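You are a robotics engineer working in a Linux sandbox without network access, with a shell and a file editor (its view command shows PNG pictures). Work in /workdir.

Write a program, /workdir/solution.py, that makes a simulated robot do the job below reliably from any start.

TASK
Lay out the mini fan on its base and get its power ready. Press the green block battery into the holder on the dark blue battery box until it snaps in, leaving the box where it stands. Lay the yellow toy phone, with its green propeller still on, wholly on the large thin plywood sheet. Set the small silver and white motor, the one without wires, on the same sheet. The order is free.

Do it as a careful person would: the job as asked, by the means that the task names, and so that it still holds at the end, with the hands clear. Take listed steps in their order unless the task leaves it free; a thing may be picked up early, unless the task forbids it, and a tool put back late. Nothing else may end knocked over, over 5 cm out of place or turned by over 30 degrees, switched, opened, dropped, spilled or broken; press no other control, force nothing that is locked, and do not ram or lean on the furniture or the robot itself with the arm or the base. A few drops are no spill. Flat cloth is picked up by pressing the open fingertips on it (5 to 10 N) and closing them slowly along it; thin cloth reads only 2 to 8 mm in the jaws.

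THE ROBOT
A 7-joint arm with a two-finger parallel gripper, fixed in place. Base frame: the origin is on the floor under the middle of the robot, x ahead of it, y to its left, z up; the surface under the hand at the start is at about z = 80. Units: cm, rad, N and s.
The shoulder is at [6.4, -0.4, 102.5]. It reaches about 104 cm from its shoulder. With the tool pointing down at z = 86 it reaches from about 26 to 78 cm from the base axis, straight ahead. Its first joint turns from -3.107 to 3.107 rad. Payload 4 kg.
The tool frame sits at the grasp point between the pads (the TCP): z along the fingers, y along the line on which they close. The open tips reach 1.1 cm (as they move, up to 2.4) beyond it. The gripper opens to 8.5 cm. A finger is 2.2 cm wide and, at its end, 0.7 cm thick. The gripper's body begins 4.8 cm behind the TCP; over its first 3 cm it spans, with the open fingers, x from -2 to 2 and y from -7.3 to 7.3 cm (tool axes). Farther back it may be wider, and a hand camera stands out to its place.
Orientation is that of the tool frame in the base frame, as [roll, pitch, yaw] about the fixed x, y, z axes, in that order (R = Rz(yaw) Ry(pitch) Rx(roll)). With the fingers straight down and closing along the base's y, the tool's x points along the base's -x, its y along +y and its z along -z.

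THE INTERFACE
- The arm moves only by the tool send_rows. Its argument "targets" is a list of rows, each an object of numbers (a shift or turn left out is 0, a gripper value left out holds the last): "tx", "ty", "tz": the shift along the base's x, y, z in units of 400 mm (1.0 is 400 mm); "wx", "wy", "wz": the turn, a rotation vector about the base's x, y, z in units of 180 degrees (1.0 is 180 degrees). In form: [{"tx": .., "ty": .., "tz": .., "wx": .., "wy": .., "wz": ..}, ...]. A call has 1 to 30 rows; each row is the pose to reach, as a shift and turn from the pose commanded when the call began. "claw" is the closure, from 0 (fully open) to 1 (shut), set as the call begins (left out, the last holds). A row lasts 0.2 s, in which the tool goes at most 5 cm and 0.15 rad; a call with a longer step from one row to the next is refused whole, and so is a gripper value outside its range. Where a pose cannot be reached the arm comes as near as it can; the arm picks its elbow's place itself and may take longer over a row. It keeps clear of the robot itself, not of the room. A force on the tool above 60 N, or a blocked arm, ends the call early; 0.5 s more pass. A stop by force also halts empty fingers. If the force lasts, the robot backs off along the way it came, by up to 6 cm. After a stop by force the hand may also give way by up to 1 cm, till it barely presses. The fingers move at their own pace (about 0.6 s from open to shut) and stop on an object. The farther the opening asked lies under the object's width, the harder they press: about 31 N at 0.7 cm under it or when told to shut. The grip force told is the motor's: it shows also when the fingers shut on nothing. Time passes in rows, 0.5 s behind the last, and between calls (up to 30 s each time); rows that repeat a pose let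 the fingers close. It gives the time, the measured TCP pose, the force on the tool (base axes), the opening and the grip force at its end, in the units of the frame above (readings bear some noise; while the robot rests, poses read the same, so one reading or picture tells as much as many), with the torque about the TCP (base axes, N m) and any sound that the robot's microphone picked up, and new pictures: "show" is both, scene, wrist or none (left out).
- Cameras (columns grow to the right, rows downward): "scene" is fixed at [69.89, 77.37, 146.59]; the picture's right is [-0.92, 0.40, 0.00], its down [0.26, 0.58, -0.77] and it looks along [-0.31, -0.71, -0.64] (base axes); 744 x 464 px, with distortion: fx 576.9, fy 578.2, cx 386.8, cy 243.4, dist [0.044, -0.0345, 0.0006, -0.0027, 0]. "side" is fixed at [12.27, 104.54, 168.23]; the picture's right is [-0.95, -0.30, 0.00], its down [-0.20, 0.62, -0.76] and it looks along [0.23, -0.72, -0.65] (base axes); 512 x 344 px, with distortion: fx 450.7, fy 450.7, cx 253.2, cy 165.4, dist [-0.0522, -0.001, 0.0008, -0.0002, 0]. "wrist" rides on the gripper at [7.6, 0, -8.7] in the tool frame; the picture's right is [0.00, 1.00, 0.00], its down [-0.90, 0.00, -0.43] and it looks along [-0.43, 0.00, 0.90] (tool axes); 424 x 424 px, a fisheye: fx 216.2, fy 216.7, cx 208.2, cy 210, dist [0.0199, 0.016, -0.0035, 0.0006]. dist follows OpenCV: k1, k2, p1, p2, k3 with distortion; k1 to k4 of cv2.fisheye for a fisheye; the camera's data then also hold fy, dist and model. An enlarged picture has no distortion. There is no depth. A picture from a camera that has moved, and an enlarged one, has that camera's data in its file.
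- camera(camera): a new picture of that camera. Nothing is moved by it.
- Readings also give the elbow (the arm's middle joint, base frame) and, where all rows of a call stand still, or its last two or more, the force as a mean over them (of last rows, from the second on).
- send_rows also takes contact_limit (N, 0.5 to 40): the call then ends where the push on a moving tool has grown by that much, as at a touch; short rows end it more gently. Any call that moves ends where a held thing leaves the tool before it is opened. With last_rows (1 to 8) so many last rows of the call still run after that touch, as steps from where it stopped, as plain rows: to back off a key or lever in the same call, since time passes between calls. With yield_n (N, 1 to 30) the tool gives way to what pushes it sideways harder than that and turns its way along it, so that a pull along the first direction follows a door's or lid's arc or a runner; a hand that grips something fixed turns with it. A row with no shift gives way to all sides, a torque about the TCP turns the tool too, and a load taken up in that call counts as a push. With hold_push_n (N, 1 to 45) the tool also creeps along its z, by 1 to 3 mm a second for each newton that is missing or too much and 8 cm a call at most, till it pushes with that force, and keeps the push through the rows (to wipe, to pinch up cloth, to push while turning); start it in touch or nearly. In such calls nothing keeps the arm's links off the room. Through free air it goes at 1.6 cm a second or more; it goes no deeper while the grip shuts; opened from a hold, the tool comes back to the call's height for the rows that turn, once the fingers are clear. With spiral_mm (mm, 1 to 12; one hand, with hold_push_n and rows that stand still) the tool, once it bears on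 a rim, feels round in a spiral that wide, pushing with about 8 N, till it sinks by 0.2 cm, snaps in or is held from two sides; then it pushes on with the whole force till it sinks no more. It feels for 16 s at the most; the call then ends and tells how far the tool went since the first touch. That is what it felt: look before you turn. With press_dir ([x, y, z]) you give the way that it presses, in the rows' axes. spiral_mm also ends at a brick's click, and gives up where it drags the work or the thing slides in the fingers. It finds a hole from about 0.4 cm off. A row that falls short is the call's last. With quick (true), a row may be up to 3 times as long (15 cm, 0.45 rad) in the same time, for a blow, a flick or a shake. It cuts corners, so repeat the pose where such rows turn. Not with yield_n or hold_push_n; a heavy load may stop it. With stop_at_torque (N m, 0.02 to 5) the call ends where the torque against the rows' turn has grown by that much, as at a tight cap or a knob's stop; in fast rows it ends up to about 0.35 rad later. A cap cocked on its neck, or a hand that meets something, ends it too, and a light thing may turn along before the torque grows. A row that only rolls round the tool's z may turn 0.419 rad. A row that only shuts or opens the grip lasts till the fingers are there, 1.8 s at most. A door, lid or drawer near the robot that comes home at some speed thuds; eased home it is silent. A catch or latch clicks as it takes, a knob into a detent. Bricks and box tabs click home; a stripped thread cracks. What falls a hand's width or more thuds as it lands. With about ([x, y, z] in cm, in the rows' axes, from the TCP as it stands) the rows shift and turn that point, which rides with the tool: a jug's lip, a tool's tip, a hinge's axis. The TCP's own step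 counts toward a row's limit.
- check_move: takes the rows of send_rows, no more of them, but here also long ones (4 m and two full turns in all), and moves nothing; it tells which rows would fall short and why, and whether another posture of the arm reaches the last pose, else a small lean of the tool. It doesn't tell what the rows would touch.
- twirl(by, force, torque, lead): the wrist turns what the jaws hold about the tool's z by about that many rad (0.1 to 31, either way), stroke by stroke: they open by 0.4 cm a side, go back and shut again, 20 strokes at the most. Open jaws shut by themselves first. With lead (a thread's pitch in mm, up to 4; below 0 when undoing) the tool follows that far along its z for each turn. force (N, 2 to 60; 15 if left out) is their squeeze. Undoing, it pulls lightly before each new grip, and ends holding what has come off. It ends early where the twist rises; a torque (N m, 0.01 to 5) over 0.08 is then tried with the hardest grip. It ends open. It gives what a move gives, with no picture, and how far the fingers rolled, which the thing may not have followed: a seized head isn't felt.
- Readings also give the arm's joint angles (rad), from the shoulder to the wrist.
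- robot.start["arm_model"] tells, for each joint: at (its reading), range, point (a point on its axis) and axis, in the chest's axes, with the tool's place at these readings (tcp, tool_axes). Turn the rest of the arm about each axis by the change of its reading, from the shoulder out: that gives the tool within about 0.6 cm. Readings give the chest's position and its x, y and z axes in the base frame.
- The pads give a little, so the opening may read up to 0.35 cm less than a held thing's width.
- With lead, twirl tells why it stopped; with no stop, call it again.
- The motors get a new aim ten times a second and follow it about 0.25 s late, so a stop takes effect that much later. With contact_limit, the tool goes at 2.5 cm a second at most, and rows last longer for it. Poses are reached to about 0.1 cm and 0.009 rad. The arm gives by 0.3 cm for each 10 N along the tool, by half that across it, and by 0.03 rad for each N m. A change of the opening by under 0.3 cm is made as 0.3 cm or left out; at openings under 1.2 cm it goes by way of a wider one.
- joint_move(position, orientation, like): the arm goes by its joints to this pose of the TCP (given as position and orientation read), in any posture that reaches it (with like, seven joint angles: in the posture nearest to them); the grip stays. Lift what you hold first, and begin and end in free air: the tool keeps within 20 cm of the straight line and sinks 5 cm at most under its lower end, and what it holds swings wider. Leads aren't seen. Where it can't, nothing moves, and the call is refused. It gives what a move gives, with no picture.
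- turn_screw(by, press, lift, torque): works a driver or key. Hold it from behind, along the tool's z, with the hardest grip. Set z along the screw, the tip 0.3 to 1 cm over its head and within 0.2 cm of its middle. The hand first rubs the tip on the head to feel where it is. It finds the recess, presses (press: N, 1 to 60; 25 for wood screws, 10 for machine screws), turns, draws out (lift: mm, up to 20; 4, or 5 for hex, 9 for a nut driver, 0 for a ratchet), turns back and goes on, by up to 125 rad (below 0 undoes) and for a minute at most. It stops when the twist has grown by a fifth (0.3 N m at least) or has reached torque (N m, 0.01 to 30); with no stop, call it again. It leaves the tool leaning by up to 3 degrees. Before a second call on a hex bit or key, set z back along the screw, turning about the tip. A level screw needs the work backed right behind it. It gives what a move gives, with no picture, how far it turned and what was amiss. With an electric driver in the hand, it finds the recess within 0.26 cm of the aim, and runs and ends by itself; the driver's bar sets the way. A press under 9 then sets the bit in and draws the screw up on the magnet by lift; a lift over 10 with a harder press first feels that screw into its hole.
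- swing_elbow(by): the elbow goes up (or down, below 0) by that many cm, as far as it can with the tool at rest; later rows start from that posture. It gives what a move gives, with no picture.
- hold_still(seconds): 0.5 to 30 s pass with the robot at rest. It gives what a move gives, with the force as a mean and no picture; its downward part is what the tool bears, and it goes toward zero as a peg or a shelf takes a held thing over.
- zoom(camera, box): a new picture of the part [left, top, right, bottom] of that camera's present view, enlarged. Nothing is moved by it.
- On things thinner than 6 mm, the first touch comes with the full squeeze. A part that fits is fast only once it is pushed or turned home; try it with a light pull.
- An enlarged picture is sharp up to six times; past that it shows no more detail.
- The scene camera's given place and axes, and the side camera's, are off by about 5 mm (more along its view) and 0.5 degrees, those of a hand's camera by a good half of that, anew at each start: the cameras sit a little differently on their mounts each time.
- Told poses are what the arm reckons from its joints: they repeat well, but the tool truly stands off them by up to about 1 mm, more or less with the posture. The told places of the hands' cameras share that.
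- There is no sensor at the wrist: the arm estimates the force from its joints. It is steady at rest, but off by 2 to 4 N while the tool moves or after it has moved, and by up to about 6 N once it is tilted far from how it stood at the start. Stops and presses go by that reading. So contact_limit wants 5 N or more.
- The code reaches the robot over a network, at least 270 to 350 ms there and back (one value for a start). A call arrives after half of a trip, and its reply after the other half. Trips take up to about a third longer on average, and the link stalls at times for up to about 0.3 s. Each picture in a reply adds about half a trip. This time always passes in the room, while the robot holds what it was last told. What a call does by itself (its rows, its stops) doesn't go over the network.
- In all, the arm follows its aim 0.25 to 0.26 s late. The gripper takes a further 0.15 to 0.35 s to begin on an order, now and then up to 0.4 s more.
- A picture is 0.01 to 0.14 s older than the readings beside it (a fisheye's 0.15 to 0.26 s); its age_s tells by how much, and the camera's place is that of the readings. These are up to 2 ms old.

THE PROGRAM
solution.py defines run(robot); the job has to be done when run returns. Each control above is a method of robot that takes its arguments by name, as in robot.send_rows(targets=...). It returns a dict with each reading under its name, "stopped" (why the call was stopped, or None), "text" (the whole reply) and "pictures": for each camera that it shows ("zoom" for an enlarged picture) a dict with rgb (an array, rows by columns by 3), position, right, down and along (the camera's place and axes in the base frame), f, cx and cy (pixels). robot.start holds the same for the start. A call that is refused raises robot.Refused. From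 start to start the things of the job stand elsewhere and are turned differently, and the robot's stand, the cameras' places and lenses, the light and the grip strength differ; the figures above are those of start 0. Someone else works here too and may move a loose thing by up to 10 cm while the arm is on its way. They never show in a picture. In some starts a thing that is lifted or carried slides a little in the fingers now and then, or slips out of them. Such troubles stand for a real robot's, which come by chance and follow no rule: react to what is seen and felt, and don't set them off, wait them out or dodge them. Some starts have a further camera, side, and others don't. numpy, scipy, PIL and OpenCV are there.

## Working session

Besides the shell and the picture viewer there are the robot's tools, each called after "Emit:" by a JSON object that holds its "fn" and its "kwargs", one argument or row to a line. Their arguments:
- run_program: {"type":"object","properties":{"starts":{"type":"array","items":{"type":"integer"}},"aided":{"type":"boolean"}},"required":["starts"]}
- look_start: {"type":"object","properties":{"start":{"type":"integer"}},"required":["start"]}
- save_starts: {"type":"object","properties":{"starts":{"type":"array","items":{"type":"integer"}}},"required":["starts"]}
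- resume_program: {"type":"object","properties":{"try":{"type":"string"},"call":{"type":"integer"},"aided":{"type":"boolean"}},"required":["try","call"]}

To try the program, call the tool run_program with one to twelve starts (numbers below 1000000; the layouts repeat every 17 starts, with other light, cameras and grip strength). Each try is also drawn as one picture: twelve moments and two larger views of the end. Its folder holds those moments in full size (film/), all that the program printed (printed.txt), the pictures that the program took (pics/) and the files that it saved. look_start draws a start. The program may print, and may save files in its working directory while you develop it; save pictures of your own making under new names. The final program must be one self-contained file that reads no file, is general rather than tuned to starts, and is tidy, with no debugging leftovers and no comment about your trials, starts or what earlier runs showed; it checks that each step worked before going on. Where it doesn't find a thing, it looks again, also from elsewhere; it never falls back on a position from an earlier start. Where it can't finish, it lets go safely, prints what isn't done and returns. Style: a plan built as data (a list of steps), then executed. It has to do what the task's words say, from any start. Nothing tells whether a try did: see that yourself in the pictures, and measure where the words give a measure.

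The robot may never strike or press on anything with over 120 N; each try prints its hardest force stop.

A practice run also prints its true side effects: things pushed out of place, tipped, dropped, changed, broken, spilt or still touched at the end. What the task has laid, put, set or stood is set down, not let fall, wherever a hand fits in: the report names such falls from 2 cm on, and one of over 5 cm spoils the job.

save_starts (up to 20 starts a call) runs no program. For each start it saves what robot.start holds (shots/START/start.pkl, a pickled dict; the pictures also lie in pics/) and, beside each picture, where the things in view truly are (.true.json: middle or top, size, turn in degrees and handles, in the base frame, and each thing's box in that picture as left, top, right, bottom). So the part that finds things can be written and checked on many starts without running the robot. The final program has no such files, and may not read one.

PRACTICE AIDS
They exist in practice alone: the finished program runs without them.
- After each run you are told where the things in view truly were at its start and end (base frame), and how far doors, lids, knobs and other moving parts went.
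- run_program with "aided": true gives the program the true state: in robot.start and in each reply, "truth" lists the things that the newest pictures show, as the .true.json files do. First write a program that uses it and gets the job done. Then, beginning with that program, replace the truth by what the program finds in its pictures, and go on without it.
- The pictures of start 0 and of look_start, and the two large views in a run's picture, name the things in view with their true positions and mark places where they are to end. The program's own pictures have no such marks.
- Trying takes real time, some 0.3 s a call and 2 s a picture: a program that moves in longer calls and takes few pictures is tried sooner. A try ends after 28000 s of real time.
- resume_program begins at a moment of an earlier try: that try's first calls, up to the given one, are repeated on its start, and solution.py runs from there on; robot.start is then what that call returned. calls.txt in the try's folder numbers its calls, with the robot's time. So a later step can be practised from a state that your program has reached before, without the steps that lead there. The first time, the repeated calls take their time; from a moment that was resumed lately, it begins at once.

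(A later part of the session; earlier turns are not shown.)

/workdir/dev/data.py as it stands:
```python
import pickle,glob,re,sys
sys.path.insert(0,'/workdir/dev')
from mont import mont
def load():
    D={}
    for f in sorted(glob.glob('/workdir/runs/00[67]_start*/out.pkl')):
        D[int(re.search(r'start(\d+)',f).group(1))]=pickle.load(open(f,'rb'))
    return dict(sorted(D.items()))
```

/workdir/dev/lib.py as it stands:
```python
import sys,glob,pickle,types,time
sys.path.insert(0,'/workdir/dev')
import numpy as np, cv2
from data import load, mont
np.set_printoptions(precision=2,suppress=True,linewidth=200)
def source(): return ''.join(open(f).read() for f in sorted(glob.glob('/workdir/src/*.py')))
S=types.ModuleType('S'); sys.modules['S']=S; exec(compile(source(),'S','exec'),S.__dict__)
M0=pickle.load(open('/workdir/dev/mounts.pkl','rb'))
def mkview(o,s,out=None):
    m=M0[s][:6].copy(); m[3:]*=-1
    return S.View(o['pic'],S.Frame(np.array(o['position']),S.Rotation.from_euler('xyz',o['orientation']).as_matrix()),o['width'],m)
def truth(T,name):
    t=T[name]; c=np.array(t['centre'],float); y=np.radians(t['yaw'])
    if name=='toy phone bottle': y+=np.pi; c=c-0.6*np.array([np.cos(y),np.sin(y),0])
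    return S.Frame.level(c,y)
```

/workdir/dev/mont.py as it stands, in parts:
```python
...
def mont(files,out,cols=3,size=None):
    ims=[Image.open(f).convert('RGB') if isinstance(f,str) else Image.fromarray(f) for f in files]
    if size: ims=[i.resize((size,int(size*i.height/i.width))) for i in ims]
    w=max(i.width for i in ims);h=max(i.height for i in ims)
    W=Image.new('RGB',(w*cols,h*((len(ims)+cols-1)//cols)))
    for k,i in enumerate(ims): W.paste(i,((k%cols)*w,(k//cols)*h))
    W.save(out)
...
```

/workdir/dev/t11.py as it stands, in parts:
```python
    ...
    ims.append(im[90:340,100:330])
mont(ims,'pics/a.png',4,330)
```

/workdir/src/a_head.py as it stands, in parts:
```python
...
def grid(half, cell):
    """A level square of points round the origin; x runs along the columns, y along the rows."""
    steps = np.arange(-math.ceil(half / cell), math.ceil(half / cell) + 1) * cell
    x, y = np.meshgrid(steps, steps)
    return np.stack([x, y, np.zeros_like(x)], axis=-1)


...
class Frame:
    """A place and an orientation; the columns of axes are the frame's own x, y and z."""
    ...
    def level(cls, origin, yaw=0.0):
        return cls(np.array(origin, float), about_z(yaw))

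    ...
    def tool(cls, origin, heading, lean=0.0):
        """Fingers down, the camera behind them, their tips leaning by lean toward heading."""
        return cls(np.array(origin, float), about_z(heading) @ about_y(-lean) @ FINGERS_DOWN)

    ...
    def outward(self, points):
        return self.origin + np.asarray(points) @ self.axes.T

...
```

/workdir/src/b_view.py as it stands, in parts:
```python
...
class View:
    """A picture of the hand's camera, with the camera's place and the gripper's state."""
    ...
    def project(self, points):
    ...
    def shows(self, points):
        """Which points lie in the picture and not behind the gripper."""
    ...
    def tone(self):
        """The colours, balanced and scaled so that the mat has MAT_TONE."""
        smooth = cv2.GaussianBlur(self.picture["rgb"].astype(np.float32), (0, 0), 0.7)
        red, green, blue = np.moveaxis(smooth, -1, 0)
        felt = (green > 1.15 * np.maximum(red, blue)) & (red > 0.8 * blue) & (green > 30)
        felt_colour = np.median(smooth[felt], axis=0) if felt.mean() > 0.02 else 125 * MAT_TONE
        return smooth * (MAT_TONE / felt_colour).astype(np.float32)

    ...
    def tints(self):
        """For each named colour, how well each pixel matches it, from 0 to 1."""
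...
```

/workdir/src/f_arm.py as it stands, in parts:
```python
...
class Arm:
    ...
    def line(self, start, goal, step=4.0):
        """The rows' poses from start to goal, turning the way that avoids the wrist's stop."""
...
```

```bash
cd /workdir && sed -n 1,140p runs/009_start0/printed.txt | cut -c1-170 | grep -v 'rows.*w 8.5' 
```

```text
[ 19  34.8] calib [0.175, -0.263, 0.202, 0.001, 0.005, -0.005] 80.01 back 99.0
[ 21  39.3] fit battery box 0.58 [65.2, 6.8, 82.6] -2.79 err [-0.07, -0.01] yaw 0.1 tilt 0
[ 23  43.5] fit battery 0.96 [44.0, 8.1, 82.6] upright err [-0.02, 0.06] yaw 0.3 tilt 0
[ 25  47.9] fit battery 0.98 [44.0, 8.0, 82.6] upright err [-0.05, 0.01] yaw -0.2 tilt 0
[ 26  50.7]    rows 3 [43.99, 8.07, 90.36] F [0.0, 1.0, -1.0] w 4.08  
[ 27  51.7]    rows 1 [43.93, 8.04, 87.76] F [-1.0, 2.0, 0.0] w 4.08  
[ 28  52.7]    rows 1 [44.05, 7.99, 87.78] F [-0.0, 2.0, -1.0] w 4.08  
[ 29  53.8]    rows 1 [43.91, 8.04, 87.76] F [-0.0, 2.0, -0.0] w 4.08  
[ 30  54.8]    rows 1 [43.9, 7.93, 87.77] F [-1.0, 1.0, 0.0] w 4.08  
[ 31  55.8]    rows 1 [43.93, 8.05, 87.76] F [-0.0, 1.0, 0.0] w 4.08  
[ 32  58.2]    rows 8 [43.97, 8.08, 84.71] F [1.0, 2.0, -1.0] w 4.08  
[ 32  58.2]   felt -0.05 z 84.71 F [1.0, 2.0, -1.0] 
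[ 33  60.2]    rows 3 [43.99, 8.07, 84.76] F [1.0, 2.0, -1.0] w 2.6  
[ 33  60.2] PICKED block battery [43.99, 8.07, 84.76] head -3.14 lean 0.0 w 2.6 F 30.3
[ 34  61.5]    rows 2 [43.98, 8.08, 89.01] F [2.0, 2.0, -2.0] w 2.6  
[ 35  64.1]    rows 9 [64.41, 8.95, 88.91] F [-0.0, 0.0, -2.0] w 2.6  
[ 36  64.1] fit battery box 0.54 [65.3, 6.8, 82.6] -2.79 err [-0.03, -0.01] yaw 0.0 tilt 0
[ 37  66.4]    rows 1 [65.72, 5.68, 88.89] F [1.0, 1.0, -2.0] w 2.6  
[ 38  66.4] held 0.9 [0.6, -0.01, -0.79] 0.107 err [0.23, -0.55] yaw -0.0 tilt 0
[ 39  67.9]    rows 1 [65.5, 6.26, 87.26] F [1.0, -0.0, -1.0] w 2.6  
[ 40  67.9] held 0.92 [-0.07, 0.06, -0.0] 0.006 err [0.19, -0.45] yaw -0.9 tilt 6
[ 41  69.4]    rows 1 [65.36, 6.41, 87.06] F [1.0, 0.0, 2.0] w 2.6  
[ 42  70.5]    rows 1 [65.52, 6.4, 87.07] F [0.0, 1.0, 4.0] w 2.6  
[ 43  71.5]    rows 1 [65.51, 6.39, 87.07] F [1.0, 1.0, 5.0] w 2.6  
[ 44  72.5]    rows 1 [65.47, 6.24, 86.86] F [2.0, 1.0, 2.0] w 2.6  
[ 45  74.6]    rows 10 [65.43, 6.22, 86.53] F [1.0, 0.0, 1.0] w 2.6  stopped in row 6: the force on the tool changed by as much as was asked; the commanded pose now lies 
[ 45  74.6]   felt 1.05 z 86.53 F [1.0, 0.0, 1.0] stop
[ 46  76.4]    rows 8 [65.44, 6.22, 86.53] F [2.0, 0.0, 0.0] w 2.6  stopped in row 5: the force on the tool changed by as much as was asked; the commanded pose now lies o
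[ 46  76.4]   felt 1.05 z 86.53 F [2.0, 0.0, 0.0] stop
[ 47  77.4]    rows 1 [65.43, 6.18, 88.09] F [2.0, -1.0, -2.0] w 2.6  
[ 48  78.8]    rows 2 [64.27, 9.67, 88.13] F [3.0, 1.0, -3.0] w 2.6  
[ 49  78.8] fit battery box 0.12 [63.2, 8.0, 82.6] -2.76 err [-0.88, -2.25] yaw 0.6 tilt 1
Setback in 'put the battery into the holder': the battery box is no longer where it was
[ 50  80.9]    rows 1 [64.27, 9.62, 88.95] F [2.0, -1.0, -2.0] w 2.6  
[ 51  83.7]    rows 10 [44.06, 7.98, 88.96] F [2.0, 1.0, -2.0] w 2.6  
[ 52  84.8]    rows 1 [43.96, 8.1, 86.44] F [-0.0, 2.0, 5.0] w 2.6  
[ 53  86.6]    rows 11 [43.94, 8.09, 86.12] F [-1.0, 2.0, 1.0] w 2.6 snap stopped in row 5: the force on the tool changed by as much as was asked; the commanded pose now 
[ 53  86.6]   felt 1.76 z 86.12 F [-1.0, 2.0, 1.0] stop
[ 54  88.2]    rows 12 [43.96, 8.09, 86.12] F [-0.0, 3.0, 1.0] w 2.6  stopped in row 4: the force on the tool changed by as much as was asked; the commanded pose now lies
[ 54  88.2]   felt 1.76 z 86.12 F [-0.0, 3.0, 1.0] stop
[ 55  89.5]    rows 13 [43.95, 8.08, 86.12] F [-0.0, 2.0, 0.0] w 2.6  stopped in row 3: the force on the tool changed by as much as was asked; the commanded pose now lies
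[ 55  89.5]   felt 3.71 z 86.12 F [-0.0, 2.0, 0.0] stop
[ 56  90.5]    rows 1 [43.96, 8.09, 86.12] F [-0.0, 2.0, 0.0] w 2.6  
[ 57  92.3]    rows 3 [43.96, 8.09, 86.12] F [-0.0, 2.0, 0.0] w 4.0  
[ 58  93.7]    rows 3 [43.95, 8.16, 90.4] F [-0.0, -0.0, 0.0] w 4.0  
[ 59  95.6]    rows 3 [43.92, 8.18, 90.4] F [0.0, 0.0, 0.0] w 4.68  
[ 62  99.4] fit battery box 0.0 [64.1, 6.0, 82.6] -1.92 err [21.27, -2.01] yaw -21.0 tilt 0
[ 65 102.8] fit battery box 0.19 [43.7, 8.4, 82.6] -1.08 err [0.89, 0.45] yaw 27.1 tilt 0
[ 67 107.2] fit battery box 0.19 [71.6, -11.8, 82.6] 2.97 err [28.77, -19.81] yaw 79.1 tilt 0
[ 77 129.9] fit battery box 0.06 [42.1, -48.8, 82.6] -0.0 err [-0.69, -56.81] yaw 88.9 tilt 0
[ 79 135.7] fit battery box 0.02 [18.3, 18.7, 82.6] -1.14 err [-24.53, 10.66] yaw 23.5 tilt 0
[ 81 139.2] fit battery box 0.57 [42.8, 8.1, 82.6] -1.55 err [0.02, 0.08] yaw 0.0 tilt 0
Setback in 'press the battery until it snaps in': not written
Setback in 'press the battery until it snaps in': not written
Setback in 'press the battery until it snaps in': not written
Setback in 'press the battery until it snaps in': not written
Setback in 'press the battery until it snaps in': not written
[ 93 158.1] fit plywood sheet 0.97 [42.2, 36.3, 80.6] 1.2 err [-0.01, 0.02] yaw 0.0 tilt 0
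[ 93 158.1] fit toy phone 0.14 [53.2, 28.9, 81.7] -0.77 err [-3.56, -0.83] yaw 49.1 tilt 90
[ 95 162.7] fit toy phone 0.97 [56.8, 30.5, 81.1] -1.54 err [-0.02, 0.75] yaw 4.5 tilt 90
[ 97 166.0] fit toy phone 0.96 [56.8, 30.6, 81.1] -1.54 err [0.01, 0.95] yaw 4.5 tilt 90
[ 98 169.1]    rows 3 [56.87, 29.47, 90.35] F [2.0, 2.0, 0.0] w 4.84  
[ 99 171.1]    rows 2 [56.85, 29.6, 85.75] F [1.0, 1.0, -0.0] w 4.84  
[100 172.1]    rows 1 [56.83, 29.59, 85.75] F [1.0, 0.0, -1.0] w 4.84  
[101 173.1]    rows 1 [56.86, 29.61, 85.68] F [1.0, -1.0, -1.0] w 4.84  
[102 174.1]    rows 1 [56.88, 29.72, 85.67] F [0.0, -1.0, -0.0] w 4.84  
[103 175.1]    rows 1 [56.82, 29.6, 85.8] F [1.0, -1.0, -1.0] w 4.84  
[104 177.5]    rows 8 [56.82, 29.61, 82.62] F [2.0, 0.0, 0.0] w 4.84  
[104 177.5]   felt -0.09 z 82.62 F [2.0, 0.0, 0.0] 
[105 179.5]    rows 3 [56.8, 29.61, 82.61] F [2.0, 0.0, 0.0] w 3.4  
[105 179.5] PICKED toy phone [56.8, 29.61, 82.61] head 1.6 lean 0.0 w 3.4 F 30.1
[106 180.9]    rows 2 [56.8, 29.64, 86.22] F [1.0, 2.0, -1.0] w 3.4  
[107 185.7]    rows 20 [38.79, 35.12, 86.21] F [1.0, 2.0, -1.0] w 3.4  
[108 185.7] fit plywood sheet 0.6 [42.2, 36.6, 80.6] 1.2 err [-0.0, 0.33] yaw -0.0 tilt 0
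[109 187.5]    rows 1 [38.67, 35.17, 84.67] F [1.0, 2.0, -0.0] w 3.4  
[110 190.5]    rows 10 [38.74, 35.2, 83.23] F [0.0, 2.0, 1.0] w 3.36  stopped in row 10: the force on the tool changed by as much as was asked; the commanded pose now lie
[110 190.5]   felt 0.42 z 83.23 F [0.0, 2.0, 1.0] stop
[111 191.6]    rows 1 [38.75, 35.19, 83.23] F [0.0, 2.0, 1.0] w 3.36  
[112 193.4]    rows 3 [38.74, 35.2, 83.23] F [0.0, 2.0, 1.0] w 4.88  
[113 195.8]    rows 4 [38.67, 35.17, 90.4] F [2.0, 1.0, -1.0] w 4.88  
[114 197.2]    rows 3 [41.07, 33.34, 101.31] F [0.0, 1.0, -1.0] w 4.88  
[115 197.2] fit plywood sheet 0.91 [42.1, 36.3, 80.6] 1.2 err [-0.07, -0.02] yaw 0.0 tilt 0
[115 197.2] fit toy phone 0.89 [38.3, 34.3, 81.7] 1.22 err [-0.39, -0.79] yaw 2.6 tilt 90
[116 199.9]    rows 2 [37.09, 31.16, 101.02] F [0.0, 1.0, -0.0] w 4.88  
[117 199.9] fit toy phone 0.89 [38.4, 34.4, 81.7] 1.22 err [-0.34, -0.74] yaw 2.8 tilt 90
[118 202.3]    rows 2 [41.04, 33.35, 101.36] F [-1.0, 2.0, 0.0] w 4.88  
[119 202.3] fit plywood sheet 0.91 [42.2, 36.3, 80.6] 1.2 err [-0.03, -0.0] yaw 0.0 tilt 0
[119 202.3] fit spare motor 0.16 [41.5, 45.9, 81.4] -2.16 err [-0.53, 25.12] yaw -34.0 tilt 90
[120 208.7]    rows 5 [38.62, 17.19, 90.67] F [1.0, 1.0, 1.0] w 4.88  
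[121 208.7] fit spare motor 0.89 [41.9, 20.8, 80.8] -1.55 err [-0.1, -0.01] yaw 1.2 tilt 90
[122 211.7]    rows 6 [41.9, 20.77, 90.41] F [1.0, 2.0, -1.0] w 4.88  
[123 211.7] fit spare motor 0.88 [41.9, 20.7, 80.8] -1.55 err [-0.12, -0.12] yaw 0.9 tilt 90
[124 214.4]    rows 3 [41.91, 20.78, 90.41] F [2.0, 1.0, -1.0] w 3.36  
[125 215.8]    rows 2 [41.87, 20.6, 85.72] F [1.0, 3.0, -1.0] w 3.36  
[126 218.2]    rows 8 [41.87, 20.58, 82.69] F [2.0, 2.0, -0.0] w 3.36  
[126 218.2]   felt -0.02 z 82.69 F [2.0, 2.0, -0.0] 
[127 220.1]    rows 3 [41.9, 20.59, 82.71] F [2.0, 2.0, -0.0] w 0.0  
Setback in 'set the motor on the sheet': the fingers did not close on the spare motor
[128 221.7]    rows 4 [41.87, 20.61, 90.43] F [0.0, 1.0, 0.0] w 0.0  
[131 225.8] fit plywood sheet 0.91 [42.2, 36.3, 80.6] 1.2 err [0.0, -0.03] yaw 0.0 tilt 0
[131 225.8] fit spare motor 0.09 [41.5, 45.9, 81.4] -2.17 err [-8.41, 24.72] yaw 51.5 tilt 90
```

```bash
cd /workdir && cat >> dev/lib.py <<'E'
def runlog(run):
    L=pickle.load(open(glob.glob(f'/workdir/runs/{run}*/log.pkl')[0],'rb'))
    V={}
    for o in L['views']:
        V[o['n']]=S.View(o['pic'],S.Frame(np.array(o['position']),S.Rotation.from_euler('xyz',o['orientation']).as_matrix()),o['width'],L.get('mount',np.zeros(6)))
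    return L,V,{o['n']:o for o in L['views']}
def edge(v,tint='teal'):
    im=np.ascontiguousarray(v.picture['rgb']).copy(); m=(v.tints[tint]>.5).astype(np.uint8)
    im[cv2.morphologyEx(m,cv2.MORPH_GRADIENT,np.ones((2,2),np.uint8))>0]=(255,0,0); return im
def showmask(v,z):
    im=np.ascontiguousarray(v.picture['rgb']).copy(); P=np.r_[v.tool.origin[:2],z]+S.grid(25,.1); sh=v.shows(P)
    e=cv2.morphologyEx(sh.astype(np.uint8),cv2.MORPH_GRADIENT,np.ones((2,2),np.uint8))>0
    for u,w in v.project(P[e]).round().astype(int):
        if 0<=u<im.shape[1] and 0<=w<im.shape[0]: cv2.circle(im,(int(u),int(w)),1,(255,0,255),-1)
    return im
E
cat > dev/v.py <<'E'
from lib import *
L,V,O=runlog('009')
mont([edge(V[25]),V[36].picture['rgb'],edge(V[38]),edge(V[40]),V[49].picture['rgb'],showmask(V[108],80.6),showmask(V[123],80.8),V[210].picture['rgb'],showmask(V[212],80.8)],'pics/a.png',3,400)
E
python dev/v.py; grep -m2 -o 'stopped in row.*' runs/009_start0/calls.txt runs/009_start0/printed.txt | head -3; sed -n 45,46p runs/009_start0/calls.txt | cut -c1-500
```

```text
runs/009_start0/printed.txt:stopped in row 6: the force on the tool changed by as much as was asked; the commanded pose now lies on the ro
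runs/009_start0/printed.txt:stopped in row 5: the force on the tool changed by as much as was asked; the commanded pose now lies on the ro
45 74.6 s send_rows
46 76.4 s send_rows
```

View /workdir/pics/a.png

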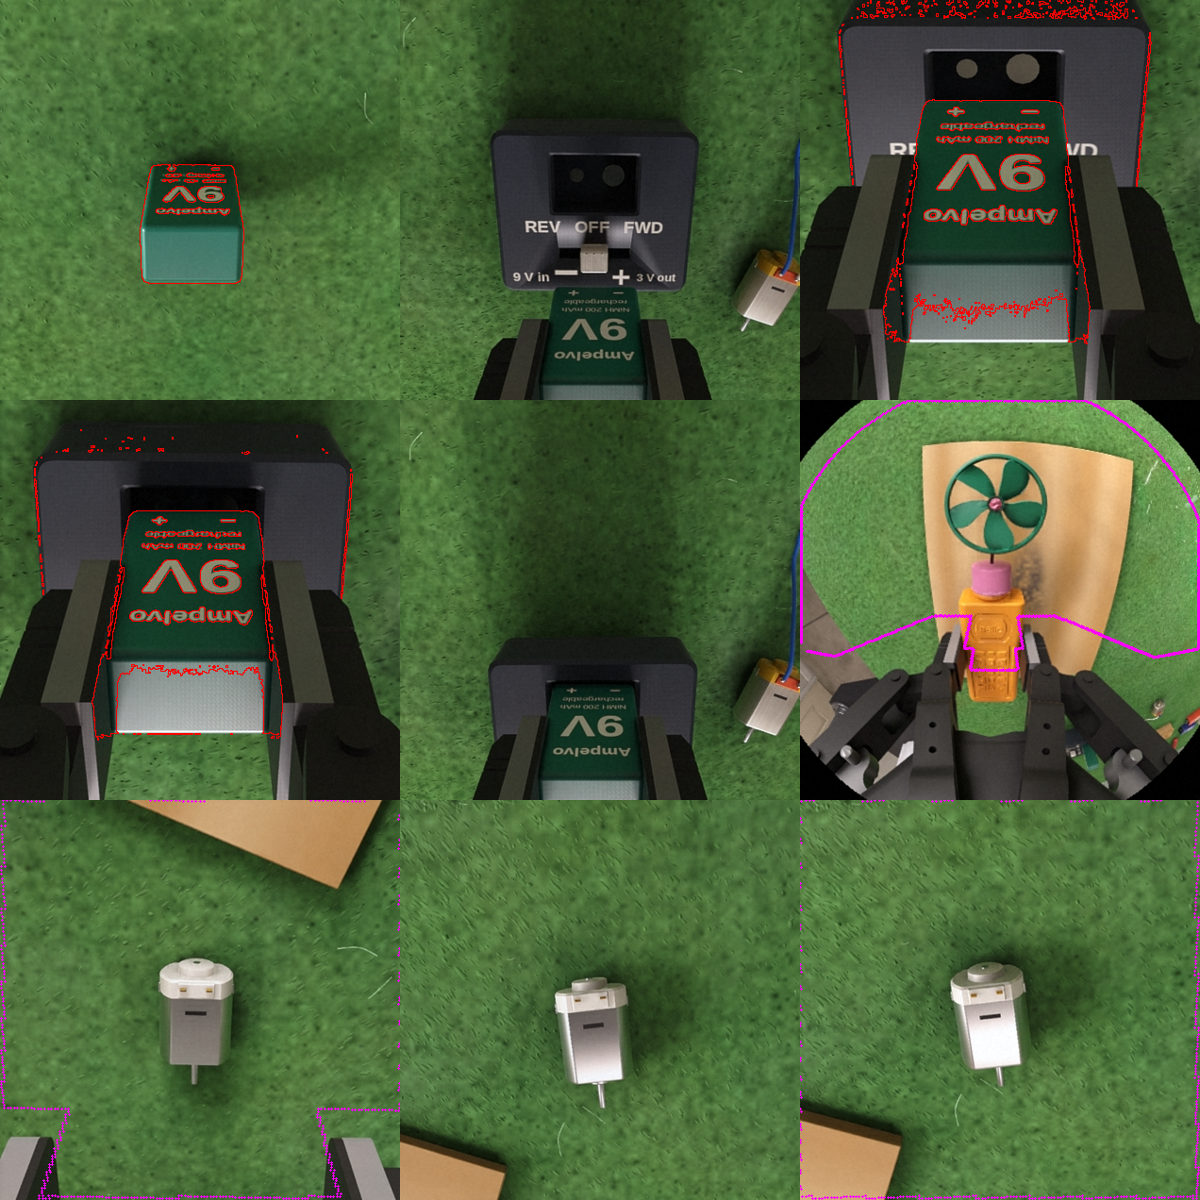

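```bash
cd /workdir && cat > dev/t12.py <<'E'
from lib import *
import itertools
D=load(); im=np.zeros((500,700,3),np.uint8); A=[];B=[];C=[]
for s,(out,T) in D.items():
    for o in out:
        if o['tag']=='battery':
            v=mkview(o,s); fr=truth(T,'rechargeable block battery'); fr=S.Frame.level([*fr.origin[:2],82.58+M0[s][6]],fr.yaw)
            m=np.zeros((424,424),np.uint8); cv2.fillConvexPoly(m,cv2.convexHull(v.project(fr.outward(S.BATTERY_CORNERS)).astype(np.int32)),1)
            out_=(cv2.dilate(m,np.ones((35,35)))==0)&(cv2.dilate(m,np.ones((150,150)))>0)
            A.append(v.tone[m>0]); (C if s==8 else B).append(v.tone[out_])
        if o['tag']=='box':
            v=mkview(o,s); C.append(v.tone[130:290,130:290].reshape(-1,3))
for k,X in enumerate((C,B,A)):
    X=np.concatenate(X); r,g,b=X.T; x=(g-r)/(g+.08); y=(b-r)/(g+.08)
    H=np.histogram2d(-y,x,bins=(500,700),range=((-.7,.3),(-.3,1.1)))[0]
    im[...,k]=np.clip(np.log1p(H)*55,0,255)
for t in np.arange(-.2,1.1,.1): cv2.line(im,(int((t+.3)*500),0),(int((t+.3)*500),500),(70,70,70) if abs(t)>.01 else (255,255,255))
for t in np.arange(-.2,.7,.1): cv2.line(im,(0,int((.7-t)*500)),(700,int((.7-t)*500)),(70,70,70) if abs(t)>.01 else (255,255,255))
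cv2.imwrite('pics/a.png',im)
E
python dev/t12.py
```

```text
(no output)
```

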